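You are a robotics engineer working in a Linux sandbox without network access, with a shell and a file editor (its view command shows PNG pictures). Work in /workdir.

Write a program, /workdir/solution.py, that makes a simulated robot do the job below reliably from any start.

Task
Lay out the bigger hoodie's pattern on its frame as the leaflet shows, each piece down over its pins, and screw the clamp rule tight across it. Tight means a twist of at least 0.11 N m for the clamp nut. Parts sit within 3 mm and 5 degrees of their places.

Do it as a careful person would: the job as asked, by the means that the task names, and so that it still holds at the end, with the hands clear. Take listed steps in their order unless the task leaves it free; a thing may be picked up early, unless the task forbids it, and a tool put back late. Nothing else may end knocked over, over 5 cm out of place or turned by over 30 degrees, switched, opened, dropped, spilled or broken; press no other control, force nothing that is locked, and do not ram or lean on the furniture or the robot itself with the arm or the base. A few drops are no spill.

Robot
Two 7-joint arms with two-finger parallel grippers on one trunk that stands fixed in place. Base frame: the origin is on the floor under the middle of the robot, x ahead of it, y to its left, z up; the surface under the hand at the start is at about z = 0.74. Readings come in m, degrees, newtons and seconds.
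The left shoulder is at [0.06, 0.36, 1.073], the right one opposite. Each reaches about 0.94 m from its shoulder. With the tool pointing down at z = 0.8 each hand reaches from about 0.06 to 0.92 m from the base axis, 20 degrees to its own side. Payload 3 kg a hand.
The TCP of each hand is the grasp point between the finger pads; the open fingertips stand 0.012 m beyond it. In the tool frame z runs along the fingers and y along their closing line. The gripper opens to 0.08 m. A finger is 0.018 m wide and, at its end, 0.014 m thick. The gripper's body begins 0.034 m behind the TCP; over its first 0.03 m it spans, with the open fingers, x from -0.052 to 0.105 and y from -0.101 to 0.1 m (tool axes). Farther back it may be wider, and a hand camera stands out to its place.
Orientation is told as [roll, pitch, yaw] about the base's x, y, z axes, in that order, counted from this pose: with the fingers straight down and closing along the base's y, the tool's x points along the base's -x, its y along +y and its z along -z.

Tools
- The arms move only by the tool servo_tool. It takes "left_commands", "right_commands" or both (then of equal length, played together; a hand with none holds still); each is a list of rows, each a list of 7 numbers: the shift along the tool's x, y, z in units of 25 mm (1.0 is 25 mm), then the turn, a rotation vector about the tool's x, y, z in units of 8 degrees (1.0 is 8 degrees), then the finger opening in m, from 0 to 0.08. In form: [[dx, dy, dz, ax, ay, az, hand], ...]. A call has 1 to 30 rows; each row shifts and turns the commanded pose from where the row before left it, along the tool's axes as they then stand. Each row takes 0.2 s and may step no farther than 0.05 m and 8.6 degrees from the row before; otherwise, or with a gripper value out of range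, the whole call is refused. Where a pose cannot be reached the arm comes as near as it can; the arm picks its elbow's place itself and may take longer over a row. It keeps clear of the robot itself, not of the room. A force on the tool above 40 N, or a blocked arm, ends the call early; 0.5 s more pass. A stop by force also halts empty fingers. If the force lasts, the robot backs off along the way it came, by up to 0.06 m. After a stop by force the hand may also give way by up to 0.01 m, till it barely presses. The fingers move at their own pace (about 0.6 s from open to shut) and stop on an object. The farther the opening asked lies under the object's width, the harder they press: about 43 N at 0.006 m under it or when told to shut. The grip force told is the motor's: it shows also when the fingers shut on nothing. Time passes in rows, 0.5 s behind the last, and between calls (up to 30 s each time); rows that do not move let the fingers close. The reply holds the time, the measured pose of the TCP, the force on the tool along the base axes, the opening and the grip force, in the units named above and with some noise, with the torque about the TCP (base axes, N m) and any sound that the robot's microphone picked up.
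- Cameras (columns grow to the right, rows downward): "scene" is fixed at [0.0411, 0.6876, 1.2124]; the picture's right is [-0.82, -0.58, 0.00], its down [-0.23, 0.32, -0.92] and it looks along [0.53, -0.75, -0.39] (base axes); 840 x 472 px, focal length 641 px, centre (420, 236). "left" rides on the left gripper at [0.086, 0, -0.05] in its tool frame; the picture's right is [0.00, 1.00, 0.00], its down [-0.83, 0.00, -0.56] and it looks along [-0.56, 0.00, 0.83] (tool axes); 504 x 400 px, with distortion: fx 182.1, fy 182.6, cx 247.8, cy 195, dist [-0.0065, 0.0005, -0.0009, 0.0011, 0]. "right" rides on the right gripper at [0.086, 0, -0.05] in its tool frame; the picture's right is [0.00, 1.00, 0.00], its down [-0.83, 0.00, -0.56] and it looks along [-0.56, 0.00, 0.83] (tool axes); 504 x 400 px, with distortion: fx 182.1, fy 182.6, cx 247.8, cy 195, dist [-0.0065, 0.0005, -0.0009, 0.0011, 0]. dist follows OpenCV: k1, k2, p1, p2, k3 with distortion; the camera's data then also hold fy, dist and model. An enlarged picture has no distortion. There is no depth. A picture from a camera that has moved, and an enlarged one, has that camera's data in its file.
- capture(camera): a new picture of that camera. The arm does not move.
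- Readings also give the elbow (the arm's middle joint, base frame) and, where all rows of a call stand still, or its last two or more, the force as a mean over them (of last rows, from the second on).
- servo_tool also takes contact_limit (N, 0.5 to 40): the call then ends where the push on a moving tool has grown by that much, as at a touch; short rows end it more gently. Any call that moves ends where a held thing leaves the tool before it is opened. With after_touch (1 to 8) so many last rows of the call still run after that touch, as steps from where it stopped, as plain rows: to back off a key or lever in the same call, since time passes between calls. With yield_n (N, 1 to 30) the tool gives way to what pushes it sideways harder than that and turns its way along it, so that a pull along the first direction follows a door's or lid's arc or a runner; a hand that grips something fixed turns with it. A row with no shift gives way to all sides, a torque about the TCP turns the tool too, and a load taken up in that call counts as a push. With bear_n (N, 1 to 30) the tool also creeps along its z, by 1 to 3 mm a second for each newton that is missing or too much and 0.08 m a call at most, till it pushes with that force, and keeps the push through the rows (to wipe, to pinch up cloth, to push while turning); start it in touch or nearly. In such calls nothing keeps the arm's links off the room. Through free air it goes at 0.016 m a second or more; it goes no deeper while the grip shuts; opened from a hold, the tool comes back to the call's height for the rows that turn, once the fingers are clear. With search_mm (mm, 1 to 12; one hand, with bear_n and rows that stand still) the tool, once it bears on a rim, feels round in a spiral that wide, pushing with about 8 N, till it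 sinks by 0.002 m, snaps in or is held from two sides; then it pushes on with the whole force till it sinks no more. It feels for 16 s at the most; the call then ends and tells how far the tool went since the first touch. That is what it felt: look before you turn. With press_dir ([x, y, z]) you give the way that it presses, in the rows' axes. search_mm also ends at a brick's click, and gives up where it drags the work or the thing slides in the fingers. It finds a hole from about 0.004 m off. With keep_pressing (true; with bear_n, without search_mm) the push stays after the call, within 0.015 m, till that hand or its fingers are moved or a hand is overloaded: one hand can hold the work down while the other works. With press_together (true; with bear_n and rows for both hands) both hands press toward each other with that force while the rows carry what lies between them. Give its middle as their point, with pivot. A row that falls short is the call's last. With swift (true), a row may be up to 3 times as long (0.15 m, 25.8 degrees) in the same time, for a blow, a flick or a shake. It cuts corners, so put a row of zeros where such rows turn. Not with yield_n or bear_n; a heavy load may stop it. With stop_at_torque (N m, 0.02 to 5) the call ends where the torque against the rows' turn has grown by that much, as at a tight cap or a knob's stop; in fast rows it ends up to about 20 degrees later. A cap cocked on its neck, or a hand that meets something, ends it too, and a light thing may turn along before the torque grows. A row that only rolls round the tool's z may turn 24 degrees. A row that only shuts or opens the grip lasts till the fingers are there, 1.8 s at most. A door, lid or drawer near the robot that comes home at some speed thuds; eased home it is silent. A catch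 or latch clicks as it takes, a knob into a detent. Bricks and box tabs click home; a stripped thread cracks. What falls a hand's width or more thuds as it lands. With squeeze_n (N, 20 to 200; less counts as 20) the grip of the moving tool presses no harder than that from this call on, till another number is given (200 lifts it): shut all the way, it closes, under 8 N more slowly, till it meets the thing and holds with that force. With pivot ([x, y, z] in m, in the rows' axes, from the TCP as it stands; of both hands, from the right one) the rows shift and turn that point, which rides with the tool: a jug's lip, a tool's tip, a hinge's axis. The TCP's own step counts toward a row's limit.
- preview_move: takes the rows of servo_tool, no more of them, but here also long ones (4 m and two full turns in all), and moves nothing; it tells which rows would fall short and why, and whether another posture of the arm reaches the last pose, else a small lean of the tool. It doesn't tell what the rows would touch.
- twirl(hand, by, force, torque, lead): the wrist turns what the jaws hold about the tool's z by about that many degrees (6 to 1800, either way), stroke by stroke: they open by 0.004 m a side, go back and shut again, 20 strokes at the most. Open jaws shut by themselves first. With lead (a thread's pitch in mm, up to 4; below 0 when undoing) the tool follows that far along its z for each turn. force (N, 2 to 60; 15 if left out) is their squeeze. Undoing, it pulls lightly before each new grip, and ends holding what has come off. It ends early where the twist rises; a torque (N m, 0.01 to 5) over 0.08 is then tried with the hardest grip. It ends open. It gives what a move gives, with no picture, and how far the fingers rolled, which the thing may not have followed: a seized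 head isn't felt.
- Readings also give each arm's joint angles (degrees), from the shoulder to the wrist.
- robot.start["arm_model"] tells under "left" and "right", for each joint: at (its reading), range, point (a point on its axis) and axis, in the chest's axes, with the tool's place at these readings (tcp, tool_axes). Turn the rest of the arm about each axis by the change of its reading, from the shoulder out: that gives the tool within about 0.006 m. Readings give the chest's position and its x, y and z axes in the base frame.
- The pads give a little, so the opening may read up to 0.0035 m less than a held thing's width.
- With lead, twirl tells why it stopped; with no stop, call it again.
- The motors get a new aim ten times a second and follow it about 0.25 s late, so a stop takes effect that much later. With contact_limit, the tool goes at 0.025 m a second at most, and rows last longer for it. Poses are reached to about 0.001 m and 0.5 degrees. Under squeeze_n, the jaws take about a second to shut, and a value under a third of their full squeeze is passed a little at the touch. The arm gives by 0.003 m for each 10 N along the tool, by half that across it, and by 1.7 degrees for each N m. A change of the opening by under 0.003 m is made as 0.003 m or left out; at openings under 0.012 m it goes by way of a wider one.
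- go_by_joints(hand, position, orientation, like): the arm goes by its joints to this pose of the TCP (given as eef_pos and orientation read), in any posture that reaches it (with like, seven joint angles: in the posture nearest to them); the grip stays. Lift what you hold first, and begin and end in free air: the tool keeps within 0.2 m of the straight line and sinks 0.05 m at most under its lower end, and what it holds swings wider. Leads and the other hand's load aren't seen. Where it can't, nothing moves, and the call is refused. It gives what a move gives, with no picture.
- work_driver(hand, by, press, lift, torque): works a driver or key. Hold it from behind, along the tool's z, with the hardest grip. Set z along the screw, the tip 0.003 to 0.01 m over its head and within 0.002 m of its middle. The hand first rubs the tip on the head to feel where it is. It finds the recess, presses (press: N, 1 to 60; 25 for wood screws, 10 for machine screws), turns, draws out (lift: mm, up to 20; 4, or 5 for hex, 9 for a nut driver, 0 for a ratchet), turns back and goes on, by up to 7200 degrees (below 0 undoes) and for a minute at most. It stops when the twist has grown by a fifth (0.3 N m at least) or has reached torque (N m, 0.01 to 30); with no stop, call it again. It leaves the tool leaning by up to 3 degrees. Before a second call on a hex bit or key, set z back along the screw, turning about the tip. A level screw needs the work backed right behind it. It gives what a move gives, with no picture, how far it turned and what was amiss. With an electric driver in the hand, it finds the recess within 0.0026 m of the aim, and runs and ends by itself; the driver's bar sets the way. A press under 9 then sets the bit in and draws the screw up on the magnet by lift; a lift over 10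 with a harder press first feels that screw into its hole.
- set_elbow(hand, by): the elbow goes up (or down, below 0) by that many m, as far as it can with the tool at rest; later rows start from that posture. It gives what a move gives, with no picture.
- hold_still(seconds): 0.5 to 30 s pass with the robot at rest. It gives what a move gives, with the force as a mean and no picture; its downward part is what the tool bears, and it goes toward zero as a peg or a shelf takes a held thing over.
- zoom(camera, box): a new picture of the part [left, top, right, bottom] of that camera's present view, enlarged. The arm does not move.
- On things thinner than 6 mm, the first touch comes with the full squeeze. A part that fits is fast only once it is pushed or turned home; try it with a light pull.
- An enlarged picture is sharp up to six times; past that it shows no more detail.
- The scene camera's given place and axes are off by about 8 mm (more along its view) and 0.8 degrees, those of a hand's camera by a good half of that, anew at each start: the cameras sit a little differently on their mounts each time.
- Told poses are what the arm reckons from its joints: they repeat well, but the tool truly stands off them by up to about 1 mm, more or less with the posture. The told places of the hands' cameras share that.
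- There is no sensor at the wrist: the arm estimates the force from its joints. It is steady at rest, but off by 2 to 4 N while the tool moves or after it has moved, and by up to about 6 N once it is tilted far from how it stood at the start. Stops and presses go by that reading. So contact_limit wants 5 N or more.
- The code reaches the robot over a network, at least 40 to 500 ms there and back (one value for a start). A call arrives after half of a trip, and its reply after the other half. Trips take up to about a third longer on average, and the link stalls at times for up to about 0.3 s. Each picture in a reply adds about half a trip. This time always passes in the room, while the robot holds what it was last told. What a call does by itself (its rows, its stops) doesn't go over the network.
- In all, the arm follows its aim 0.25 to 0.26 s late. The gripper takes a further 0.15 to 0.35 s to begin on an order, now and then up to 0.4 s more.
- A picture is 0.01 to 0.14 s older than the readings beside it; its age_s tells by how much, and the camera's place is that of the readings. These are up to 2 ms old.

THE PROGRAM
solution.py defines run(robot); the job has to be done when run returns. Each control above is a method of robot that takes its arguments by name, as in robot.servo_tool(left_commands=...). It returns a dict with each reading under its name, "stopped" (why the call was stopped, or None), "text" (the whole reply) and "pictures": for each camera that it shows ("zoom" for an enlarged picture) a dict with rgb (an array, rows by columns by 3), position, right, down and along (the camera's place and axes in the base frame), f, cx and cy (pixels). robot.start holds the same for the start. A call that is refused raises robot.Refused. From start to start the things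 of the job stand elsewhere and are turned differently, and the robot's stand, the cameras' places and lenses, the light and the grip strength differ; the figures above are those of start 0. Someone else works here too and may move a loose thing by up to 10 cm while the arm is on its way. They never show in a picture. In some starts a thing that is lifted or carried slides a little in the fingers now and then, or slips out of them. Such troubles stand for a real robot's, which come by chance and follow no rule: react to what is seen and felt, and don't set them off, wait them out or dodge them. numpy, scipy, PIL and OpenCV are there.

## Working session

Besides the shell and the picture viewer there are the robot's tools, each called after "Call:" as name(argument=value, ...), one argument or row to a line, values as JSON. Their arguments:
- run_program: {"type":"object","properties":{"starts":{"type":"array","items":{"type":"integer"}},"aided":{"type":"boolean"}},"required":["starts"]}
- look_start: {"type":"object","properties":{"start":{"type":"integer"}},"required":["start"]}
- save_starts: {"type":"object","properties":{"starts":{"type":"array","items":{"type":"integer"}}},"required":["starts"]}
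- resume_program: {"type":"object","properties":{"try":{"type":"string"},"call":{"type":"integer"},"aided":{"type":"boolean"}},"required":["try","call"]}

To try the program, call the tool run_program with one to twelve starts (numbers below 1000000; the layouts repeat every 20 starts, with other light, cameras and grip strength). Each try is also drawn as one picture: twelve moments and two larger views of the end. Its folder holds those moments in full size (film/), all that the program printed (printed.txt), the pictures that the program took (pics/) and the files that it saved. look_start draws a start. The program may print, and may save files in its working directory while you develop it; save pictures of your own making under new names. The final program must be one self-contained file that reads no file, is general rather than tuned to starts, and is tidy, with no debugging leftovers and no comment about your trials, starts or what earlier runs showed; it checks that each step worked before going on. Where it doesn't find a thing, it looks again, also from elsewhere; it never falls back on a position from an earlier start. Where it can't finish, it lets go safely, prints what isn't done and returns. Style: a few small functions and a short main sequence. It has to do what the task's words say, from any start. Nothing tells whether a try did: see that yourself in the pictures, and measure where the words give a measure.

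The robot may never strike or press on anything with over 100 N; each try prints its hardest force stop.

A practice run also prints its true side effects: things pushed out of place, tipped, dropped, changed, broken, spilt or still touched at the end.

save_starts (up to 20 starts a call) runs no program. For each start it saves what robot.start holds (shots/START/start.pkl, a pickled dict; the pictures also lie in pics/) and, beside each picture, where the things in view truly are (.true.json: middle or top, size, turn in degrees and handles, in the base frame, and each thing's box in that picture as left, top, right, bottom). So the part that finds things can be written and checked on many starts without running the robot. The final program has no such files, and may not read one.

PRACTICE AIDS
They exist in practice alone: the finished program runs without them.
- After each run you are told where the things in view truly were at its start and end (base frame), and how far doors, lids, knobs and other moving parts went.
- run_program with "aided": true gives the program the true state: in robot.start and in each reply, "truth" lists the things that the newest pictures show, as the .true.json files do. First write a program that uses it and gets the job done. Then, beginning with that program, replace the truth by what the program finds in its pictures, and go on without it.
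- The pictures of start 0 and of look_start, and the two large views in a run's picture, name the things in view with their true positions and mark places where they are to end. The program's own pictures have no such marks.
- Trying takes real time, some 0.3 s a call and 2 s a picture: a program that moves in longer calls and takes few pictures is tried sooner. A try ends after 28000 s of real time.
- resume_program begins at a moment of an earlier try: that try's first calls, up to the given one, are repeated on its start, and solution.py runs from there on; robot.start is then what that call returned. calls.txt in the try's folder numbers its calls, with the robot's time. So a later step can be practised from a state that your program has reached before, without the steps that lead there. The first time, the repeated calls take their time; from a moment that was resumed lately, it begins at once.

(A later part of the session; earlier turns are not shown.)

```bash
cd /workdir; cat dev/p3_arm.py dev/p4_bench.py
```

```text
# ---------------------------------------------------------------- moving

class Arm:
    """One arm with its gripper and its camera."""

    def __init__(self, robot, side):
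        self.robot, self.side, self.sign = robot, side, 1 if side == "left" else -1
        self.bias = np.zeros(3)                 # from the told place of the tool to that which its camera's place gives
        self.note(robot.start)
        self.aim, self.opening, self.correction = self.T, 0.08, np.eye(4)
        self.load, self.held = None, None       # the part in the fingers, and its pose in the tool's axes
        self.range = 0.0                        # its distance from the camera, as triangulated before the grip
        self.shoulder = np.array([0.06, 0.36 * self.sign])
        self.rest = pose((0.42, 0.42 * self.sign, 1.05)) @ DOWN
        self.posture = list(robot.start[f"{side}_joint angles"])
        picture = robot.start["pictures"][side]
        self.lens = picture["f"], np.array([picture["cx"], picture["cy"]]), np.array(picture["rgb"].shape[1::-1])
        self.mount = inv(self.T) @ camera_pose(picture)

    def note(self, reply):
        self.told = pose(reply[f"{self.side}_eef_pos"], reply[f"{self.side}_orientation"]) @ DOWN
        self.T, self.width, self.reply = pose(self.bias) @ self.told, reply[f"{self.side}_gripper_width"], reply

    def angles(self, T):
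        """Roll, pitch and yaw of a tool pose, the yaw counted so that the wrist never passes its stop."""
        roll, pitch, yaw = Rotation.from_matrix((T @ DOWN)[:3, :3]).as_euler("xyz", degrees=True)
        middle = -65 * self.sign
        return np.array([roll, pitch, (yaw - middle + 180) % 360 + middle - 180])

    def strain(self, T):
        """How awkward a tool pose is for this arm."""
        x, y = (T @ pose((0, 0, -0.2)))[:2, 3] - self.shoulder
        yaw = self.angles(T)[2]
        wrist = (yaw - np.degrees(np.arctan2(y, x))) * self.sign
        return ((wrist + 45) / 160) ** 12 + (np.hypot(x, y) / 0.85) ** 8 + (yaw / 500) ** 2 + (tilt_of(T @ DOWN) / 70) ** 2

    def rows(self, goals, step, turn=7.5):
        rows, last = [], self.aim
        for goal in goals:
            a, b = (np.r_[T[:3, 3], self.angles(T)] for T in (last, goal))
            count = int(np.ceil(max(np.linalg.norm((b - a)[:3]) / step, np.linalg.norm((b - a)[3:]) / turn) - 1e-6))
            for x in np.linspace(a, b, count + 1)[1:]:
                T = pose(x[:3], x[3:]) @ DOWN
                rows.append([*(untwist(inv(last) @ T) / np.repeat([0.025, np.radians(8)], 3)).tolist(), self.opening])
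                last = T
        return rows + [[0] * 6 + [self.opening]]

    def reaches(self, goals):
        return "fall short" not in self.robot.preview_move(**{f"{self.side}_commands": self.rows(goals, 0.2, 40)})["text"]

    def play(self, rows, **options):
        self.note(self.robot.servo_tool(**{f"{self.side}_commands": rows}, **options))
        return not self.reply["stopped"]

    def move(self, *goals, step=0.04, **options):
        """Goes straight through the goals; tells whether it arrived."""
        rows = self.rows(goals, step)
        arrived = all(self.play(rows[first:first + 30], **options) for first in range(0, len(rows), 30))
        self.aim = goals[-1] if arrived and within(self.told, goals[-1], 2.5, 1.5) else self.told
        arrived = arrived and within(self.told, goals[-1], 8, 4)
        if not arrived: log('move failed', self.side, str(self.reply['stopped'])[:18] + str(self.reply['stopped'])[30:64], untwist(inv(goals[-1]) @ self.T) * UNITS, self.reply[self.side + '_joint angles'])
        return arrived

    def settle(self, goal, **options):
        """Goes to a pose nearby and takes out the error that friction leaves."""
        for _ in range(5):
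            miss = np.abs(untwist(inv(goal) @ self.T))
            if (miss < np.r_[0.35 * MM, 0.35 * MM, 0.7 * MM, np.radians([0.5, 0.5, 0.25])]).all():
                break
            if not self.move(self.aim @ inv(self.T) @ goal, step=0.01, **options):
                break

    def unwind(self):
        """Goes to rest by the joints, high above the bench, and so gets back the posture of the start."""
        self.move(raised(self.aim, max(self.rest[2, 3] - self.aim[2, 3], 0)))
        if self.told[2, 3] > self.rest[2, 3] - 0.1:
            with suppress(self.robot.Refused):
                self.note(self.robot.go_by_joints(hand=self.side, position=self.rest[:3, 3].tolist(), orientation=[0, 0, 0], like=self.posture))
                self.aim = self.told
        log('  unwound', self.side, self.reply[self.side + '_joint angles'], self.told[:3, 3] / MM)

    def feel_down(self):
        """Bears down on the load and feels round for the pins."""
        self.play(self.rows([], 1) * 5, bear_n=12, search_mm=2.5)
        log('  felt', str(self.reply['stopped']), self.reply['time_s'], untwist(inv(self.aim) @ self.told) * UNITS)
        self.aim = self.told

    def twirl(self, turns):
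        """Screws on what is between the fingers and turns the wrist back; gives the turns made and whether it is tight."""
        before = self.reply[f"{self.side}_joint angles"][6]
        reply = self.robot.twirl(hand=self.side, by=360 * float(turns), torque=TIGHT, lead=PITCH / MM)
        back = (reply[f"{self.side}_joint angles"][6] - before) * self.sign
        self.play([[0, 0, 0, 0, 0, back / 8 / 16, self.opening]] * 16)
        log('  twirl', turns, reply['fingers rolled'], reply['strokes'], reply['stopped'], back, untwist(inv(self.aim) @ self.told) * UNITS, reply['time_s'])
        self.aim = self.told
        return reply["fingers rolled"] / 360, "torque asked" in str(reply["stopped"])

    def set_opening(self, opening):
        self.opening = opening
        self.play(self.rows([], 1) * 4)

    def solids(self):
        return placed(self.T, hand_solids(round(self.width, 3)))

    def points(self):
        """The corners of the hand and its load, in the tool's axes."""
        load = [carry(self.held, self.load.model.points)] if self.load else []
        return np.vstack([solid.points for solid in hand_solids(self.opening) + [CAMERA]] + load)

    def look(self, middle, radius, blockers=()):
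        """An enlarged picture of a level disc."""
        f, centre, size = self.lens
        seen = carry(inv(self.T @ self.mount), middle + lathe((0, 0), (radius / MM, -8 * MM), (radius / MM, 16 * MM)))
        pixels = np.clip(seen[:, :2] / np.maximum(seen[:, 2:], 0.01) * f + centre, 0, size)
        extent = size * np.clip((np.ptp(pixels, axis=0) / size).max(), 1 / 6, 1)
        corner = np.clip((pixels.min(0) + pixels.max(0) - extent) / 2, 0, size - extent)
        picture = self.robot.zoom(camera=self.side, box=[int(v) for v in (*corner, *(corner + extent))])["pictures"]["zoom"]
        self.T = camera_pose(picture) @ inv(self.mount)
        self.bias = self.T[:3, 3] - self.told[:3, 3]
        return View(picture, self.correction, self.solids() + list(blockers))


# ---------------------------------------------------------------- knowing where things are

@dataclass(eq=False)
class Part:
    model: Model
    T: np.ndarray                               # in the base frame; once laid, in the frame's axes

    def solids(self):
        return placed(self.T, self.model.solids)

    def explain(self, view):
        for shape in self.model.shapes:
            view.explain(carry(self.T, shape))


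class Bench:
    """The two arms and what they have seen of the kit."""

    def __init__(self, robot):
        self.robot, self.arms = robot, [Arm(robot, side) for side in ("left", "right")]
        self.frame = None                       # the frame's pose as last seen
        self.site = None                        # level axes where the frame first stood
        self.leaflet = None
        self.ground, self.cloth, self.loose, self.laid = [], [], [], []

    def on_frame(self):
        return [Part(part.model, self.frame @ part.T) for part in self.laid]

    def parts(self, but=None):
        return [Part(FRAME, self.frame)] + self.on_frame() + [part for part in self.loose if part is not but]

    def solids(self, but=None):
        return [solid for part in self.parts(but) for solid in part.solids()] + [self.leaflet]

    def obstacles(self, but=None):
        return self.solids(but) + placed(self.frame, POSTS) + self.ground

    def floor(self, point):
        """The height of the mat or the table below a point."""
        below = np.r_[point[:2], self.ground[0].points[:, 2].max() - MM]
        return max(solid.points[:, 2].max() for solid in self.ground if solid.distances(below).max() < 0)

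    def route(self, arm, goal):
        """Up, back from the leaflet, across, and down again."""
        if self.site is None or within(arm.aim, goal, 15, 25):
            return [goal]
        top = max([self.frame[2, 3] + STUD] + [carry(part.T, part.model.points)[:, 2].max() for part in self.parts(arm.load)])
        above = [raised(T, max(top + 14 * MM - lowest(T, arm.points()), 0)) for T in (arm.aim, goal)]
        lane = [pose(-self.site[:3, 0] * max((inv(self.site) @ T)[0, 3], 0)) @ T for T in above]
        return [above[0], *lane, above[1], goal]

    def park(self, arm):
        if not (within(arm.aim, arm.rest, 20, 10) or arm.move(*self.route(arm, arm.rest))):
            arm.unwind()

    def make_room(self, arm):
        self.park(self.arms[arm is self.arms[0]])

    def travel(self, arm, goal):
        self.make_room(arm)
        if within(arm.aim, goal, 0.1, 0.1) or arm.move(*self.route(arm, goal)):
            return True
        if arm.load or arm.reply["stopped"]:
            return False
        self.park(arm)
        arm.unwind()
        return arm.move(*self.route(arm, goal))

    def overlook(self, spot, shift=(0, 0), yaw=0):
        """Takes the nearer hand to where its camera looks down on a spot; gives that arm."""
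        u, v, _ = carry(inv(self.site), spot)
        arm = self.arms[int(v < 0)]
        station = np.clip(round(u / 0.15) * 0.15 + 0.03, -0.12, 0.06), (0.3 if abs(v) > 0.13 else 0.1) * arm.sign
        self.travel(arm, self.site @ pose((*np.add(station, shift), 0.23), (0, 0, yaw * arm.sign)) @ DOWN)
        return arm

    def peer(self, arm, view, spot, radius):
        """A closer picture of a spot, from the other side than an earlier one."""
        u, v, z = carry(inv(self.site), spot)
        side = 1 if carry(inv(self.site), view.T[:3, 3])[1] < v else -1
        self.travel(arm, self.site @ pose((min(u + 0.02, 0.13), v + 0.06 * side, z + 0.13)) @ DOWN)
        return arm.look(spot, radius, [self.leaflet])

    def track_frame(self, arm, held=()):
        """Measures the frame anew, as it lies loose on the mat; tells whether it is about where it was."""
        view = arm.look(self.frame[:3, 3], 0.16, [solid for part in self.on_frame() for solid in part.solids()] + list(held))
        level = pose(self.frame[:3, 3], (0, 0, yaw_of(self.frame)))
        guesses = [self.frame] + [fit(BARE_BOARD, level, [view], (3, 3, 3, 0.03, 0.03, 0.5), reach)[0] for reach in (6, 14)]
        T, quality = max((fit(FRAME, guess, [view], (3, 1.5), 3) for guess in guesses), key=lambda item: item[1])
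        log('  frame', 1.0, quality, untwist(inv(self.frame) @ T) * UNITS)
        if quality > 0.55:
            self.frame = T
        return quality > 0.55

    def find_frame(self, arm):
        """Looks for the frame from high up."""
        for x, y in [(0.42, 0.1), (0.32, 0), (0.5, 0.2), (0.5, -0.1)]:
            self.travel(arm, pose((x, y * arm.sign, 1.05)) @ DOWN)
            middle = np.array([x + 0.15, 0, TABLE_Z + MAT + BOARD])
            turns = [pose(angles=(0, 0, yaw)) for yaw in range(-44, 45, 2)]
            _, self.frame = search(FRAME, arm.look(middle, 0.33), middle, 0.24, turns, 3 * MM)[0]
            if self.track_frame(arm):
                return
        raise Stuck("the frame is not to be seen")

    def calibrate(self, arm):
        """Finds how the camera sits on its hand, from five pictures of the bare frame."""
        views = []
        for position, angles in [((-0.02, 0, 0.13), (0, 0, 0)), ((0, 0, 0.13), (0, 0, -80)), ((0, 0, 0.13), (0, 0, 50)),
                                 ((-0.06, 0, 0.11), (0, -25, 0)), ((-0.03, 0.08, 0.12), (-30, 0, 0))]:
            mirror = np.array([1, arm.sign, 1])
            self.travel(arm, self.site @ pose(position * mirror, angles * mirror * arm.sign) @ DOWN)
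            views.append(arm.look(self.frame[:3, 3], 0.15))
        told = views[0].T
        _, guess = search(FRAME, views[0], self.frame[:3, 3], 0.02, [pose(angles=(0, 0, yaw_of(self.frame)))])[0]
        frame, _ = fit(FRAME, guess, views[:1], (15, 3), 8)
        frame, _ = fit(FRAME, frame, views, (15, 3), 10, (5, 1))
        self.frame, quality = fit(FRAME, frame, views, (15, 3), 3, (5, 1))
        log('calibrated', quality, self.frame[:3, 3] / MM, untwist(inv(told) @ views[0].T) * UNITS)
        if quality > 0.6:
            arm.correction = arm.correction @ inv(told) @ views[0].T
        return quality > 0.6

    def set_site(self):
        self.site = pose(self.frame[:3, 3], (0, 0, yaw_of(self.frame)))
        self.leaflet, = placed(self.site, [LEAFLET])

    def map_ground(self):
        """Outlines the green mat, whose edge is a step, and the red cloth that lies beside it."""
        top, views = carry(self.site, np.array([0, 0, -BOARD])), []
        for u, v in [(0.15, -0.35), (-0.15, -0.35), (-0.15, 0.35), (0.15, 0.35)]:
            spot = carry(self.site, np.array([u, v, -BOARD]))
            views.append(self.overlook(spot).look(spot, 0.4, [self.leaflet]))
            for solid in views[-1].blockers:
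                views[-1].explain(solid.points, inside=True)
        table = top[2] - MAT
        mat = patch(views, top, lambda r, g, b: (g - r > 0.2) & (g > b))
        cloth = patch(views, top - (0, 0, MAT), lambda r, g, b: (r - g > 0.4) & (r + b - 2 * g > 0.35))
        self.ground = [prism(rectangle(2000, 2000), table - 0.1, table)]
        if mat is not None:
            self.ground.append(prism(cv2.boxPoints(cv2.minAreaRect(mat.astype(np.float32))), table - 0.1, top[2]))
        if cloth is not None:
            self.cloth = [Solid(np.vstack([layer(cloth, table), layer((cloth + cloth.mean(0)) / 2, table + 0.06)]))]
        log('ground', [carry(inv(self.site), s.points).min(0) / MM for s in self.ground[1:] + self.cloth], [carry(inv(self.site), s.points).max(0) / MM for s in self.ground[1:] + self.cloth])

    def survey(self):
        for arm in self.arms:
            for _ in range(3):
                self.find_frame(arm)
                self.set_site()
                if self.calibrate(arm):
                    break
            else:
                raise Stuck(f"the {arm.side} camera could not be calibrated")
        self.set_site()
        self.map_ground()
        self.find([model for model, _ in STEPS])

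    def look_for_new(self, arm, spot, radius):
        """A picture in which all that is known is left out of searches."""
        view = arm.look(spot, radius, [self.leaflet])
        for solid in view.blockers + self.cloth:
            view.explain(solid.points, inside=True)
        for part in self.parts():
            part.explain(view)
        return view

    def identify(self, arm, view, place, models, askew):
        """Which of the models lies at a place, and how; None if none does."""
        on_pins = view.slid(pose(place), self.frame[2, 3] + PIN - place[2])[:3, 3]
        if (np.abs(carry(inv(self.frame), on_pins)) < FRAME.points.max(0) + (0, 0, PIN + MM)).all():
            place = on_pins
        hits = [(score, model, T) for model in models for score, T in
                search(model, view, place, min(model.radius * 0.9 + 0.01, 0.09), turns_of(model, askew))[:6 if askew else 1]]
        fits = [(*fit(model, T, [view], (8, 15), 4), model) for score, model, T in sorted(hits, key=lambda hit: -hit[0])[:6] if score > 0.33]
        T, quality, model = max(fits, key=lambda item: item[1], default=(None, 0, None))
        if quality < 0.55:
            log('  junk', carry(inv(self.site), place) / MM, quality)
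            return None
        guesses = [view.slid(T, place[2] - lowest(T, model.points) + rise * MM) for rise in (-12, -4, 4, 12, 20)]
        views = [self.peer(arm, view, guesses[1][:3, 3], model.radius + 0.02), view]
        T, _ = max((fit(model, guess, views, (8, 15), 4) for guess in guesses), key=lambda item: item[1])
        sure = min(fit(model, T, [view], (2, 2))[1] for view in views)
        part, contrast = Part(model, T), views[0].contrast(carry(T, model.points))
        gap = gaps(part.solids(), self.solids() + self.ground).min()
        log('  seen', model.name, quality, _, sure, (inv(self.site) @ T)[:3, 3] / MM, tilt_of(T), gap / MM, contrast)
        return part if sure > 0.68 and gap > -5 * MM and contrast > 0.12 else None

    def find(self, wanted, near=None):
        """Looks over the bench, tile by tile and from several sides, until the wanted parts are known."""
        tiles = [carry(self.site, np.array([u, v * side, -BOARD - MAT / 2])) for side in (1, -1) for u in (-0.15, 0, 0.15)[::-side]
                 for v in (0.06, 0.2, 0.34, 0.48)]
        if near is not None:
            tiles = [np.r_[near[:2], tiles[0][2]]] + sorted(tiles, key=lambda tile: np.linalg.norm(tile - near))
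        for least, shift, yaw in [(0.14, (0, 0), 0), (0.13, (-0.04, 0.03), 0), (0.09, (0, -0.04), -35), (0.06, (-0.05, 0), 35)]:
            for tile in tiles:
                view = self.look_for_new(self.overlook(tile, shift, yaw), tile, 0.125)
                junk = []
                while places := [p for p in clutter(view, tile, 0.085, least) if all(np.linalg.norm(p - q) > 0.02 for q in junk)]:
                    arm = self.arms[int(carry(inv(self.site), tile)[1] < 0)]
                    part = self.identify(arm, view, places[0], set(wanted), False)
                    if not part and (any(shift) or len(wanted) == 1):
                        closer = self.look_for_new(self.overlook(tile, shift, yaw), places[0], 0.09)
                        part = self.identify(arm, closer, places[0], set(wanted), True)
                    if not part:
                        junk.append(places[0])
                        continue
                    self.loose.append(part)
                    part.explain(view)
                    wanted.remove(part.model)
                    if not wanted:
                        return
        raise Stuck("not to be seen: " + ", ".join(model.name for model in wanted))

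    def find_again(self, part, around=0.0):
        """Forgets where a part and those around it were, and looks for them anew."""
        near = [other for other in self.loose if np.linalg.norm((other.T - part.T)[:2, 3]) <= around]
        self.loose = [other for other in self.loose if other not in near]
        self.find([other.model for other in near], part.T[:3, 3])

    def track(self, arm, part, earlier=None):
        """Measures a part that should be about where it was; gives the picture, or None if it is not there."""
        model, turn = part.model, pose(-part.T[:3, 3]) @ part.T
        view = arm.look(part.T[:3, 3], model.radius + 0.025, self.solids(but=part) + placed(self.frame, POSTS))
        _, guess = search(model, view, np.r_[part.T[:2, 3], lowest(part.T, model.points)], 0.012,
                          [pose(angles=(0, 0, yaw)) @ turn for yaw in range(-6, 7, 2)])[0]
        T, quality = max((fit(model, start, [view], (4, 6)) for start in (part.T, guess)), key=lambda item: item[1])
        log('  track', quality, untwist(inv(part.T) @ T) * UNITS)
        if quality < 0.55:
            return None
        if earlier and view.shows(T, part.T, 2.5, 8):
            T, _ = fit(model, part.T, [view, earlier], (4, 6))
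            log('  both ', _, untwist(inv(part.T) @ T) * UNITS)
        part.T = T @ pose(angles=(0, 0, yaw_of(inv(T) @ part.T))) if model is CLAMP_NUT else T
        return view
```

```bash
cd /workdir; cat dev/p5_job.py dev/p9_log.py; cat dev/build.sh dev/resume.sh dev/sim.py dev/sum.py dev/off.py dev/ed.py
```

```text
# ---------------------------------------------------------------- choosing grips

def grips(model, leans=(0,), depths=(6,)):
    """Tool poses, in the part's axes, with the fingertips so many mm past a point in its handle."""
    return [pose((0, 0, model.grip_height + 6 * MM), (0, lean, yaw)) @ pose((0, 0, TIP - depth * MM)) @ DOWN
            for lean in leans for depth in depths for yaw in range(0, 360, 180 if model is CLAMP_RULE else 10)]


def backed(T, by):
    return T @ pose((0, 0, -by))


def seatings(model, seat):
    return [seat @ pose(angles=(0, 0, yaw)) for yaw in range(0, 360, model.symmetry)]


def crowding(bench, T, opening, obstacles):
    """What it costs to bring the hand to a pose, by how near it comes to things; infinite where it would touch."""
    hand = placed(T, hand_solids(opening) + [CAMERA])
    near = gaps(hand, obstacles)
    soft = np.clip(1 - gaps(hand, bench.cloth) / 0.01, 0, None).sum() if bench.cloth else 0
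    return np.inf if near.min() < MM else ((MM / near) ** 2).sum() + soft / 2


def first_reachable(bench, plans):
    """Of (cost, arm, tool poses, ...) the cheapest that the arm can follow, without its cost and poses."""
    for cost, arm, poses, *rest in sorted((plan for plan in plans if plan[0] < 10), key=lambda plan: plan[0])[:25]:
        bench.make_room(arm)
        if arm.reaches([goal for T in poses for goal in (backed(T, HOVER), T, backed(T, HOVER))]):
            log('  plan', cost, arm.side, [arm.angles(T) for T in poses])
            return arm, *rest
    return None


def free_grips(bench, part, choice, failed):
    """(cost, arm, grip) of the ways to take a part; those like the ones that failed cost more."""
    around = bench.obstacles(but=part) + part.solids()[:-1]
    for grip in choice:
        T = part.T @ grip
        if tilt_of(T @ DOWN) < 65 and (cost := crowding(bench, T, part.model.width + 9 * MM, around)) < 10:
            for arm in bench.arms:
                yield cost + arm.strain(T) + sum(arm is a and within(T, pose_, 15, 25) for a, pose_ in failed), arm, grip


def righted(model, held):
    """The tool's axes in which a held part stands as upright on a floor as the hand allows."""
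    turn = Rotation.align_vectors([[0, 0, 1]], [(DOWN @ held)[:3, 2]])[0].as_rotvec()
    hand = np.vstack([solid.points for solid in hand_solids(model.width + 6 * MM) + [CAMERA]])
    ways = [twist(np.r_[0, 0, 0, turn * share]) @ DOWN for share in np.linspace(1, 0, 21)]
    return next((T for T in ways if lowest(T, hand) > lowest(T @ held, model.points) + 2.5 * MM), DOWN)


def plan_grip(bench, part, seat, failed):
    """The arm, grip and seating with which a part can be laid; failing that, without a seating, a grip to move it with."""
    model, others = part.model, bench.obstacles(but=part)
    plans = [(cost + crowding(bench, goal, model.width + 6 * MM, others) + arm.strain(goal), arm, [part.T @ grip, goal], grip, T)
             for cost, arm, grip in free_grips(bench, part, grips(model), failed)
             for T in seatings(model, seat) for goal in [bench.frame @ T @ grip]]
    return first_reachable(bench, plans) or first_reachable(bench, [
        (cost + tilt_of(grip @ DOWN) / 100 + (tilt_of(righted(model, inv(grip)) @ inv(grip)) / 45) ** 2, arm, [part.T @ grip], grip, None)
        for cost, arm, grip in free_grips(bench, part, grips(model, range(-120, 121, 10), (6, 3)), failed)])


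# ---------------------------------------------------------------- handling the parts

def pick(bench, arm, part, grip):
    """Takes a part by its handle and lifts it; tells whether it is in the fingers."""
    arm.opening, view = part.model.width + 9 * MM, None
    for stand_off, tolerance in [(1.5 * HOVER, 10), (6 * MM, 4)]:
        expected, goal = part.T, backed(part.T @ grip, stand_off)
        if not (arm.move(backed(goal, 15 * MM)) and arm.move(goal, step=4 * MM, contact_limit=12) if view else bench.travel(arm, goal)):
            return False
        if not ((view := bench.track(arm, part, view)) and within(part.T, expected, tolerance, 10)):
            return False
    arm.settle(part.T @ grip, contact_limit=12)
    if not within(arm.T, part.T @ grip, 1.5, 1.5):
        return False
    arm.load, arm.held = part, inv(arm.T) @ part.T
    arm.held[1, 3] *= part.model is not CLAMP_RULE
    arm.range = np.linalg.norm((inv(arm.mount @ arm.correction) @ arm.held)[:3, 3])
    arm.set_opening(0)
    log('  width', arm.width / MM, arm.reply[arm.side + '_grip_force'])
    return holds(arm) and arm.move(raised(arm.aim, 15 * MM), step=5 * MM)


def holds(arm):
    return arm.load is not None and abs(arm.width - arm.load.model.width + MM) < 3.5 * MM


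def measure_load(arm):
    """Measures how the part sits in the fingers; tells whether it is still there."""
    part, guess = arm.load, arm.T @ arm.held
    view = arm.look(guess[:3, 3], part.model.radius + 0.01)
    # The rule's ends are out of sight, so the picture tells neither its distance nor its place along its length.
    doubt, trust = ((2, 0.02, 2, 0.02, 5, 1), 0) if part.model is CLAMP_RULE else ((2, 5), 0.5)
    T, quality = max((fit(part.model, guess, [view], doubt, reach) for reach in (2, 4, 7)), key=lambda item: item[1])
    ray = T[:3, 3] - view.T[:3, 3]
    log('  held', quality, untwist(inv(guess) @ T) * UNITS, (inv(arm.T) @ T)[:3, 3] / MM, (np.linalg.norm(ray) - arm.range) / MM)
    if quality > 0.55:
        part.T = pose(ray * (arm.range / np.linalg.norm(ray) - 1) * (1 - trust)) @ T
        arm.held = inv(arm.T) @ part.T
    return quality > 0.55 and holds(arm)


def let_go(arm):
    """Opens the fingers a little and draws the hand back."""
    if arm.load:
        arm.load.T = arm.T @ arm.held
        arm.set_opening(arm.load.model.width + 6 * MM)
    arm.load = None
    arm.move(backed(arm.aim, HOVER), step=0.015)


def align(bench, arm, target, tolerance):
    """Brings the held part to a pose in the frame's axes, watching both; tells whether it is there."""
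    part = arm.load
    for _ in range(4):
        arm.settle(bench.frame @ target @ inv(arm.held))
        if not (measure_load(arm) and bench.track_frame(arm, part.solids())):
            return False
        miss = np.abs(carry(inv(bench.frame) @ part.T, part.model.points) - carry(target, part.model.points)).max(0)
        log('  miss', miss / MM)
        if miss[:2].max() < tolerance:
            return True
    return miss[:2].max() < 2 * tolerance


def put(bench, arm, seat):
    """Carries the held part to its seat and lowers it over its pins or studs; tells whether it went down."""
    def above_seat():
        return (inv(bench.frame @ seat) @ arm.T @ arm.held)[2, 3]

    height = (STUD if seat[2, 3] else PIN) - seat[2, 3] + 3 * MM
    if not (bench.travel(arm, bench.frame @ raised(seat, HOVER) @ inv(arm.held)) and align(bench, arm, raised(seat, HOVER), 4 * MM)):
        return False
    for _ in range(3):
        if not align(bench, arm, raised(seat, height), 0.7 * MM):
            return False
        above = arm.aim
        if not arm.move(raised(above, -height), step=1.5 * MM, contact_limit=9) and holds(arm) and above_seat() > MM:
            arm.feel_down()
        log('  down', untwist(inv(bench.frame @ seat) @ arm.T @ arm.held) * UNITS, arm.reply[arm.side + '_ft_force'])
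        if above_seat() < 2 * MM:
            return True
        arm.move(above, step=5 * MM)
    return False


def set_aside(bench, arm):
    """Lowers the held part onto a free spot, as upright as the hand can hold it."""
    part, obstacles = arm.load, bench.obstacles(but=arm.load)
    things = bench.solids(but=part) + bench.cloth
    spots = carry(bench.site, np.array([(u, v, -BOARD) for u in np.arange(-0.17, 0.07, 0.02) for v in np.arange(-0.42, 0.43, 0.02)]))
    room = np.min([solid.distances(spots + (0, 0, 3 * MM)).max(1) for solid in things], axis=0)
    upright, plans = righted(part.model, arm.held) @ pose(-arm.held[:3, 3]) @ arm.held, []
    for spot in spots[np.argsort(-np.minimum(room, 0.07) + np.linalg.norm(spots - arm.T[:3, 3], axis=1) / 20)[:60]]:
        for yaw in range(0, 360, 45):
            T = pose(spot, (0, 0, yaw)) @ upright
            floors = [bench.floor(point) for point in carry(T, part.model.shapes[1] * 1.3)]
            T = raised(T, max(floors) - lowest(T, part.model.points))
            goal = T @ inv(arm.held)
            if gaps(placed(T, part.model.solids), things).min() > 4 * MM:
                plans.append((crowding(bench, goal, part.model.width + 6 * MM, obstacles) + arm.strain(goal) + np.ptp(floors) / (4 * MM), arm, [goal], goal))
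    plan = first_reachable(bench, plans)
    if plan and bench.travel(arm, raised(plan[1], 8 * MM)):
        arm.move(raised(plan[1], -MM), step=1.5 * MM, contact_limit=7)


def lay(bench, model, seat):
    """Lays one part on its seat and checks that it lies there."""
    failed = []
    for attempt in range(10):
        part = min((part for part in bench.loose if part.model is model), key=lambda part: np.linalg.norm((inv(bench.frame @ seat) @ part.T)[:3, 3]))
        log(model.name, arm_time(bench))
        plan = plan_grip(bench, part, seat, failed)
        if plan is None:
            bench.find_again(part, 0.1)
            continue
        arm, grip, seating = plan
        failed.append((arm, part.T @ grip))
        down = pick(bench, arm, part, grip) and seating is not None and put(bench, arm, seating)
        if not down and holds(arm):
            set_aside(bench, arm)
        let_go(arm)
        seen = bench.track(arm, part)
        if tilt_of(arm.T @ DOWN) > 20:
            bench.park(arm)
            arm.unwind()
        if not (down and bench.track_frame(arm, part.solids())) and not bench.track_frame(bench.overlook(bench.frame[:3, 3])):
            bench.find_frame(arm)
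        if down: log('  lies', untwist(inv(bench.frame @ seating) @ part.T) * UNITS)
        if seen and down and seen.shows(part.T, bench.frame @ seating, 2, 8 if model is CLAMP_NUT else 3):
            bench.loose.remove(part)
            bench.laid.append(Part(model, seating))
            return
        if not seen or attempt > 1:
            bench.find_again(part, 0.1 * (attempt > 1))
    raise Stuck(f"the {model.name} is not laid")


# ---------------------------------------------------------------- clamping

def measure_nut(bench, arm, nut):
    """Measures how high a nut sits on its stud; tells whether it was seen there."""
    bench.track_frame(arm)
    guess = bench.frame @ nut.T
    view = arm.look(guess[:3, 3] + (0, 0, NUT / 2), 0.02)
    T, quality = max((fit(CLAMP_NUT, raised(guess, rise * MM), [view], (2, 3)) for rise in (-2, 0, 2, 4, 6)), key=lambda item: item[1])
    eye, spot = carry(inv(bench.frame), np.array([view.T[:3, 3], T[:3, 3]]))
    ray = spot - eye
    spot = eye + ray * ((nut.T[:3, 3] - eye)[:2] @ ray[:2]) / (ray[:2] @ ray[:2])
    log('  nut', quality, (spot - nut.T[:3, 3]) / MM, 'gap', (spot[2] - PLATE - RULE) / MM, untwist(inv(guess) @ T) * UNITS)
    if seen := quality > 0.6 and np.linalg.norm((spot - nut.T[:3, 3])[:2]) < 2 * MM:
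        nut.T = raised(nut.T, spot[2] - nut.T[2, 3])
    return seen


def turn_nut(bench, nut, gap=None):
    """Screws a nut down to a gap above the rule or, given none, until it is tight; gives the turns made."""
    arm = bench.arms[int(nut.T[1, 3] < 0)]
    arm.opening, yaw, turned, tight = CLAMP_NUT.width + 10 * MM, 25 - 65 * arm.sign, 0, False
    for _ in range(10):
        grip = pose(angles=(0, 0, yaw - yaw_of(nut.T))) @ grips(CLAMP_NUT)[0]
        if not (bench.travel(arm, backed(bench.frame @ nut.T @ grip, 20 * MM)) and measure_nut(bench, arm, nut)):
            yaw -= 15 * arm.sign
            continue
        height = nut.T[2, 3] - PLATE - RULE
        if tight and height < 2 * MM or gap and height < gap + 0.3 * MM:
            return turned
        arm.move(bench.frame @ nut.T @ grip, step=4 * MM, contact_limit=12)
        arm.settle(bench.frame @ nut.T @ grip, contact_limit=12)
        turns, tight = arm.twirl(np.clip((height - (gap or -PITCH)) / PITCH, 0.3, 3))
        nut.T, turned = raised(nut.T, -turns * PITCH), turned + turns
        arm.move(backed(arm.aim, 20 * MM))
    raise Stuck("a clamp nut does not go down on its stud")


def clamp(bench):
    """Tightens the nuts in turn until they give no more; one alone would lever the rule's far end up."""
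    first, second = bench.laid[-2:]
    turn_nut(bench, first, gap=0.8 * MM)
    turn_nut(bench, second)
    checkpoint(bench, 'second tight')
    if not any(turn_nut(bench, nut) < 0.1 for nut in (first, second) * 3):
        raise Stuck("the clamp nuts do not stay tight")
    checkpoint(bench, 'tight')


def withdraw(bench):
    """Puts down whatever a hand still holds and takes both hands clear."""
    for arm in bench.arms:
        with suppress(bench.robot.Refused):
            if holds(arm):
                set_aside(bench, arm)
                let_go(arm)
            bench.park(arm)


def run(robot):
    bench = Bench(robot)
    try:
        bench.survey()
        for model, seat in STEPS:
            checkpoint(bench, len(bench.laid))
            lay(bench, model, seat)
        checkpoint(bench, 'laid')
        clamp(bench)
        print("Done: the pattern is laid out and the clamp rule is screwed tight.")
    except (Stuck, robot.Refused) as trouble:
        left = [f"lay the {model.name}" for model, _ in STEPS[len(bench.laid):]] + ["screw the clamp rule tight"]
        print(f"Stopped: {trouble}. Not done: {', '.join(left)}.")
    withdraw(bench)


import pickle
UNITS = np.repeat([1000, 180 / np.pi], 3)
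KINDS = [FRAME] + list(dict.fromkeys(m for m, _ in STEPS)) + [BARE_BOARD]
RECORD, COUNT, CALLS, STATES = [], [0], [0], {}
def arm_time(bench): return max(a.reply['time_s'] for a in bench.arms)
def log(*items):
    def show(v):
        if isinstance(v, (float, np.floating)): return f'{v:.2f}'
        if isinstance(v, np.ndarray): return '[' + ' '.join(f'{x:.1f}' for x in v.ravel()) + ']'
        if isinstance(v, list): return '(' + ' '.join(show(x) for x in v) + ')'
        return str(v)[:110]
    with open('log.txt', 'a') as f: f.write(f'{COUNT[0] - 1} ' + ' '.join(show(v) for v in items) + '\n')
def checkpoint(bench, name):
    parts = lambda ps: [(KINDS.index(p.model), p.T) for p in ps]
    STATES[CALLS[0]] = dict(frame=bench.frame, site=bench.site, ground=[s.points for s in bench.ground], cloth=[s.points for s in bench.cloth], loose=parts(bench.loose), laid=parts(bench.laid),
        arms=[dict(aim=a.aim, opening=a.opening, correction=a.correction, lens=a.lens, mount=a.mount, held=a.held, posture=a.posture, bias=a.bias, range=a.range, load=bench.loose.index(a.load) if a.load else None) for a in bench.arms])
    log('CHECKPOINT', name, 'call', CALLS[0])
def restore(robot, S):
    bench = Bench.__new__(Bench); bench.robot = robot; bench.frame = S['site']; bench.set_site(); bench.frame = S['frame']
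    bench.ground, bench.cloth = ([Solid(p) for p in S[k]] for k in ('ground', 'cloth'))
    bench.loose, bench.laid = ([Part(KINDS[k], T) for k, T in S[key]] for key in ('loose', 'laid'))
    robot.start.setdefault('pictures', {})
    for side in ('left', 'right'):
        robot.start['pictures'][side] = dict(rgb=np.zeros((400, 504, 3), np.uint8), f=182, cx=250, cy=200, position=[0, 0, 0], right=[1, 0, 0], down=[0, 1, 0], along=[0, 0, 1])
    fresh = robot.hold_still(seconds=0.5)
    robot.start.update({k: v for k, v in fresh.items() if k != 'pictures'})
    bench.arms = [Arm(robot, side) for side in ('left', 'right')]
    for a, d in zip(bench.arms, S['arms']):
        a.__dict__.update(d); a.load = None if d['load'] is None else bench.loose[d['load']]
    return bench
class Counting:
    def __init__(self, robot): self.r = robot; self.start = robot.start; self.Refused = robot.Refused
    def __getattr__(self, name):
        f = getattr(self.r, name)
        def g(*a, **k):
            CALLS[0] += 1
            return f(*a, **k)
        return g
_look, _fit, _run = Arm.look, fit, run
def look_(self, *a, **k):
    v = _look(self, *a, **k); v.number = COUNT[0]; COUNT[0] += 1
    v.extra = dict(tool=self.T, width=self.width, side=self.side, joints=self.reply[self.side + '_joint angles'], time=self.reply['time_s'], call=CALLS[0],
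        blockers=[b.points.astype(np.float32) for b in v.blockers])
    return v
Arm.look = look_
def fit(model, guess, views, *a, **k):
    T, q = _fit(model, guess, views, *a, **k)
    for v in views:
        RECORD.append(dict(n=v.number, camT=v.T, f=v.f, middle=v.middle, kind=KINDS.index(model), guess=guess, T=T, q=q, args=a, ns=[w.number for w in views], **v.extra))
    return T, q
def run(robot, main=None):
    try: (main or _run)(Counting(robot))
    except SystemExit: pass
    finally:
        pickle.dump(RECORD, open('fits.pkl', 'wb')); pickle.dump(STATES, open('states.pkl', 'wb'))
cd /workdir; cat dev/p1_models.py dev/p2_vision.py dev/p3_arm.py dev/p4_bench.py dev/p5_job.py dev/p9_log.py $@ > solution.py; python3 -m pyflakes solution.py 2>/dev/null || python3 -c "import solution"
# usage: resume.sh RUN CALL dev/x_file.py   (x_file defines go(bench))
cd /workdir; python3 - "$@" > tmp/state.py <<'P'
import sys,glob,pickle,base64
S=pickle.load(open(sorted(glob.glob(f'runs/{sys.argv[1]}*'))[0]+'/states.pkl','rb'))[int(sys.argv[2])]
print("import base64\nSTATE=pickle.loads(base64.b64decode(%r))\n_run2=run\ndef run(robot):\n    CALLS[0]=%d\n    _run2(robot, lambda r: go(restore(r, STATE)))"%(base64.b64encode(pickle.dumps(S)),int(sys.argv[2])))
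P
sh dev/build.sh $3 tmp/state.py
# offline bench from a saved state (no robot)
import sys,glob,pickle,time; sys.path.insert(0,'/workdir/dev')
import numpy as np
np.set_printoptions(precision=2,suppress=True,linewidth=170)
exec(''.join(open(f'/workdir/dev/{n}.py').read() for n in ['p1_models','p2_vision','p3_arm','p4_bench','p5_job','p9_log']))
def log(*a): print(*a)
class Fake:
    Refused=Exception
    def __init__(s):
        s.start=pickle.load(open('/workdir/shots/0/start.pkl','rb'))
    def hold_still(s,**k): return s.start
    def preview_move(s,**k): return {'text':''}
def state(run,call):
    S=pickle.load(open(sorted(glob.glob(f'/workdir/runs/{run}*'))[0]+'/states.pkl','rb'))
    b=restore(Fake(),S[call]); b.make_room=lambda a:None
    for a in b.arms: a.T=a.told=a.aim
    return b
import sys,glob,re,os
def summary(run, tail=4):
    L=open(run+'/log.txt').read().splitlines()
    heads=[i for i,l in enumerate(L) if re.match(r'-?\d+ (hood|neck|centre|front|yoke|hem|side|cuff|sleeve|clamp)',l)]+[len(L)]
    cps=[l for l in L if 'CHECKPOINT' in l]
    print('==',os.path.basename(run),open(run+'/printed.txt').read().strip()[-150:],'| attempts',len(heads)-1,'| survey',cps[0] if cps else None,'| last',cps[-1] if cps else None)
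    for a,b in zip(heads,heads[1:]):
        seg=L[a:b]
        if any('CHECKPOINT' in l for l in seg): continue
        # up to the first sign of trouble
        keep=[l for l in seg if not ('  frame' in l and float(l.split()[2])>0.65 and float(l.split()[3])>0.4) and '  junk' not in l]
        k=next((i for i,l in enumerate(keep) if i>1 and ('  plan' in l or '  seen' in l)),len(keep))
        print(seg[0], '|', keep[1][keep[1].index('plan'):][:60] if len(keep)>1 and 'plan' in keep[1] else '')
        for l in keep[max(2,k-tail):k]: print('     ',re.sub(r'\s+',' ',l)[:105])
for a in sys.argv[1].split(','):
    for run in sorted(glob.glob(f'/workdir/runs/{a}*')): summary(run,int(sys.argv[2]) if len(sys.argv)>2 else 2)
import sys,pickle,time,json,glob
import numpy as np
np.set_printoptions(precision=2,suppress=True,linewidth=170)
exec(open('/workdir/dev/p1_models.py').read()+open('/workdir/dev/p2_vision.py').read())
def mk(d,corr=np.eye(4)):
    T=d['camT']
    v=View(dict(position=T[:3,3],right=T[:3,0],down=T[:3,1],along=T[:3,2],f=d['f'],cx=d['middle'][0]+.5,cy=d['middle'][1]+.5,rgb=d['rgb']),corr,placed(d['T'],hand_solids(d.get('width',0.08)))); v.d=d
    return v
def draw(view,items,scale=1):
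    im=cv2.resize(view.rgb[...,::-1],None,fx=scale,fy=scale,interpolation=cv2.INTER_CUBIC)
    for m,T in items:
        P,n,k=outlines(m,T,view.T[:3,3],view.project,5); P=carry(T,P); P=P[~hidden(view.T[:3,3],P,view.blockers)]
        for u in view.project(P):
            if np.abs(u).max()<3000: cv2.circle(im,tuple(int(v) for v in np.round(((u+.5)*scale-.5)*16)),10,(0,0,255),-1,cv2.LINE_AA,4)
    return im
def sheet(ims,cols,path,size=(504,396)):
    ims=[cv2.resize(i,size,interpolation=cv2.INTER_AREA) for i in ims]; ims+=[ims[0]*0]*(-len(ims)%cols)
    cv2.imwrite(path,np.vstack([np.hstack(ims[i:i+cols]) for i in range(0,len(ims),cols)]))
def ang(T): return Rotation.from_matrix(T[:3,:3]).as_euler('xyz',degrees=True)
def truth(s):
    T={}
    for c in ['scene','left','right']:
        for t in json.load(open(f'/workdir/shots/{s%20}/pics/000_{c}.true.json'))['things']: T[(t['name'],tuple(t['centre']))]=t
    return list(T.values())
KINDS=[FRAME]+list(dict.fromkeys(m for m,_ in STEPS))+[BARE_BOARD]
def load(run):
    run=sorted(glob.glob(f'/workdir/runs/{run}*'))[0]
    R=pickle.load(open(run+'/fits.pkl','rb')); P=sorted([p for p in glob.glob(run+'/pics/*_zoom.png') if '/000_' not in p],key=lambda p:int(p.split('/')[-1].split('_')[0]))
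    first=sorted(glob.glob(run+'/pics/*.png'),key=lambda p:int(p.split('/')[-1].split('_')[0]))[0]
    if P and P[0]==first and not first.split('/')[-1].startswith('000_'): P=P[1:]
    for r in R: r['path']=P[r['n']]
    return R
def vw(r):
    T=r['camT']
    return View(dict(position=T[:3,3],right=T[:3,0],down=T[:3,1],along=T[:3,2],f=r['f'],cx=r['middle'][0]+.5,cy=r['middle'][1]+.5,rgb=cv2.imread(r['path'])[...,::-1]),np.eye(4),[Solid(p.astype(float)) for p in r['blockers']])
def show(run,ns,cols=2,scale=1.6):
    R=load(run); ims=[]
    for n in ns:
        rs=[r for r in R if r['n']==n]
        ims.append(draw(vw(rs[-1]),[(KINDS[rs[-1]['kind']],rs[-1]['T'])],scale))
    sheet(ims,cols,'/workdir/tmp/a.png',ims[0].shape[1::-1])
from scipy.optimize import least_squares
def geofit(make,geo,pairs,reaches=(8,6,4,3,2.5,2.5),prior=0.3,free=(1,1,1,1,1,1)):
    """pairs: lists of (view, T) per object instance. make(geo)->Model"""
    geo=np.array(geo,float); g0=geo.copy(); per=np.zeros((len(pairs),6)); free=np.array(free)
    for reach in reaches:
        m=make(geo); rows=[]
        for i,vs in enumerate(pairs):
            for v,T0 in vs:
                T=T0@twist(per[i]); eye=v.T[:3,3]
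                P,n,k=outlines(m,T,eye,v.project,3); px=v.project(carry(T,P)); keep=v.covers(px)&~hidden(eye,carry(T,P),v.blockers)
                tw=P*(1,1,-1)+(0,0,m.face); keep&=(k!=1)|(np.abs(((v.project(carry(T,tw))-px)*n).sum(1))>2*reach+1)
                if keep.sum()<10: continue
                P,n,k,px=P[keep],n[keep],k[keep],px[keep]; d,c=nearest_edges(v,px,n,reach)
                # barycentric carry: nearest two shape vertices
                J=[]
                idx=[]
                for p,kk in zip(P,k):
                    S=m.shapes[kk]; h=cv2.convexHull(v.project(carry(T,S)).astype(np.float32),returnPoints=False)[:,0]; a,b=S[h],S[np.roll(h,-1)]
                    t=np.clip(((p-a)*(b-a)).sum(1)/(((b-a)**2).sum(1)+1e-15),0,1); j=np.linalg.norm(a+(b-a)*t[:,None]-p,axis=1).argmin(); off=sum(len(s) for s in m.shapes[:kk]); idx.append((off+h[j],off+np.roll(h,-1)[j],t[j]))
                idx=np.array(idx); rows.append((i,v,T0,idx[:,0].astype(int),idx[:,1].astype(int),idx[:,2:],n,px+d[:,None]*n,c))
        M=6*len(pairs)
        def res(z):
            S=np.vstack(make(z[M:]).shapes); Z=z[:M].reshape(-1,6)
            return np.concatenate([((v.project(carry(T0@twist(Z[i]*MM),S[a]*(1-t)+S[b]*t))-q)*n).sum(1)*c for i,v,T0,a,b,t,n,q,c in rows]+[(z[M:]-g0)*prior,(Z*(1-free)*100+Z*0.01).ravel()])
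        r=least_squares(res,np.r_[per.ravel()/MM,geo],loss='cauchy',f_scale=max(.5,reach/4),max_nfev=8,diff_step=None)
        per=r.x[:M].reshape(-1,6)*MM; geo=r.x[M:]
    return geo,per,np.median(abs(r.fun))
def sub(path, old, new, count=1):
    path = '/workdir/dev/' + path
    s = open(path).read()
    assert s.count(old) >= 1, (path, old)
    open(path, 'w').write(s.replace(old, new, count))
def cut(path, a, b, new):
    path = '/workdir/dev/' + path
    s = open(path).read()
    i = s.index(a); j = s.index(b, i + 1) if b else len(s)
    open(path, 'w').write(s[:i] + new + s[j:])
```

```bash
cd /workdir; python3 dev/sum.py 024_start5 3 | cut -c1-170 | head -60; grep -n CHECKPOINT runs/024_start5/log.txt | tail -3; grep -n "clamp nut" runs/024_start5/log.txt | head -8
```

```text
== 024_start5 Stopped: the clamp nut is not laid. Not done: lay the clamp nut, lay the clamp nut, screw the clamp rule tight. | attempts 27 | survey 62 CHECKPOINT 0 call 
212 clamp nut 750.40 | 
      213 unwound left (-5.70 -31.40 -3.50 152.60 -2.30 58.70 -7.30) [420.7 419.7 1050.3]
      213 move failed left None [-28.5 19.0 -37.2 0.1 -0.2 0.1] (-54.50 -98.70 80.00 174.00 81.20 99.60 -48.60)
214 clamp nut 769.50 | 
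      215 unwound left (-6.00 -31.20 -3.30 152.50 -2.10 58.80 -7.80) [420.8 420.1 1049.9]
      215 move failed left None [-28.9 17.3 -36.0 0.0 0.0 0.0] (-54.30 -98.30 80.20 173.80 81.10 99.40 -48.10)
216 clamp nut 788.80 | 
      217 unwound left (-5.90 -31.20 -3.40 152.40 -2.00 59.00 -7.80) [420.9 420.1 1050.4]
      217 move failed left None [-29.7 18.8 -36.2 -0.0 -0.2 -0.1] (-54.50 -98.60 80.40 173.90 81.50 99.40 -48.3
218 clamp nut 807.90 | 
      219 unwound left (-6.00 -31.30 -3.30 152.50 -1.90 58.90 -7.70) [420.6 419.6 1050.1]
      219 move failed left None [-28.8 18.7 -36.1 0.1 -0.1 -0.1] (-54.60 -98.70 80.30 173.90 81.40 99.70 -48.30
220 clamp nut 827.20 | 
      221 unwound left (-5.90 -31.30 -3.50 152.60 -2.00 58.80 -7.70) [419.9 419.7 1049.1]
      221 move failed left None [-28.7 17.9 -35.9 -0.0 -0.1 -0.2] (-54.40 -98.80 80.40 173.90 81.40 99.60 -48.1
222 clamp nut 847.80 | 
      223 unwound left (-6.00 -31.40 -3.20 152.70 -2.20 58.60 -7.40) [420.2 419.8 1049.3]
      223 move failed left None [-28.4 18.7 -37.0 0.1 0.2 0.3] (-54.90 -98.40 79.90 173.70 80.90 99.70 -48.90)
224 clamp nut 866.90 | 
      225 unwound left (-5.90 -31.40 -3.50 152.70 -2.20 58.70 -7.60) [419.9 420.2 1049.6]
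      225 move failed left None [-28.6 18.5 -37.1 -0.0 -0.1 -0.2] (-54.50 -98.70 80.10 173.80 81.10 99.60 -48.2
226 clamp nut 886.00 | 
      227 unwound left (-5.80 -31.50 -3.50 152.60 -1.90 58.80 -7.80) [420.0 419.7 1050.1]
      227 move failed left None [-28.9 19.0 -36.2 -0.2 -0.1 -0.2] (-54.30 -98.50 80.30 173.90 81.20 99.30 -48.1
228 clamp nut 905.00 | 
      229 unwound left (-6.00 -31.50 -3.30 152.70 -2.00 58.80 -7.80) [419.8 419.5 1050.0]
      229 move failed left None [-29.2 18.6 -36.6 0.0 -0.1 0.1] (-54.60 -98.20 80.10 173.80 81.10 99.20 -48.50)
230 clamp nut 924.10 | 
      231 unwound left (-5.80 -31.50 -3.50 152.80 -2.10 58.70 -7.50) [419.3 419.9 1049.3]
      231 move failed left None [-28.5 18.1 -36.7 0.1 0.1 0.2] (-54.60 -98.80 80.20 173.80 81.20 99.90 -48.60)
313:194 CHECKPOINT 15 call 565
333:204 CHECKPOINT 16 call 602
350:212 CHECKPOINT 17 call 631
19:37   seen clamp nut 0.72 0.82 0.72 [-204.1 311.5 -20.3] 21.75 -0.55 0.54
24:45   seen clamp nut 0.82 0.94 0.84 [-156.8 -391.8 -22.7] 0.15 -0.19 0.47
351:212 clamp nut 750.40
355:214   seen clamp nut 0.70 0.84 0.74 [-204.5 311.5 -20.6] 21.92 -0.83 0.54
356:214 clamp nut 769.50
360:216   seen clamp nut 0.65 0.77 0.74 [-204.1 311.4 -20.5] 21.92 -0.72 0.53
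361:216 clamp nut 788.80
365:218   seen clamp nut 0.65 0.82 0.73 [-204.4 311.7 -20.2] 21.86 -0.47 0.55
```

```bash
cd /workdir; ls runs/024_start7; grep -n "move failed" runs/024_start7/log.txt | cut -c1-170 | head -30; grep -n -i "force\|stop" runs/024_start7/calls.txt | cut -c1-200 | head -20; head -3 runs/024_start7/calls.txt | cut -c1-200
```

```text
calls.txt
film
film.png
fits.pkl
log.txt
pics
printed.txt
solution.py
states.pkl
141:114 move failed right stopped in row 7 ( the force on the tool changed by  [-0.4 -0.2 -6.7 0.1 0.1 0.1] (6.60 56.00 34.30 85.50 -36.80 48.70 2.60)
311:197 move failed left stopped in row 5 (the held thing left the tool; the  [-41.1 79.1 -2.9 -0.6 0.1 1.9] (-36.30 34.00 50.90 130.00 -46.90 36.90 68.00)
407:245 move failed right stopped in row 8 ( the force on the tool changed by  [1.1 -0.1 -0.9 -0.1 -0.1 0.1] (-95.40 -55.70 119.10 118.60 67.00 51.70 2.80)
1 2.6 s servo_tool
2 5.1 s servo_tool
3 5.3 s zoom
```

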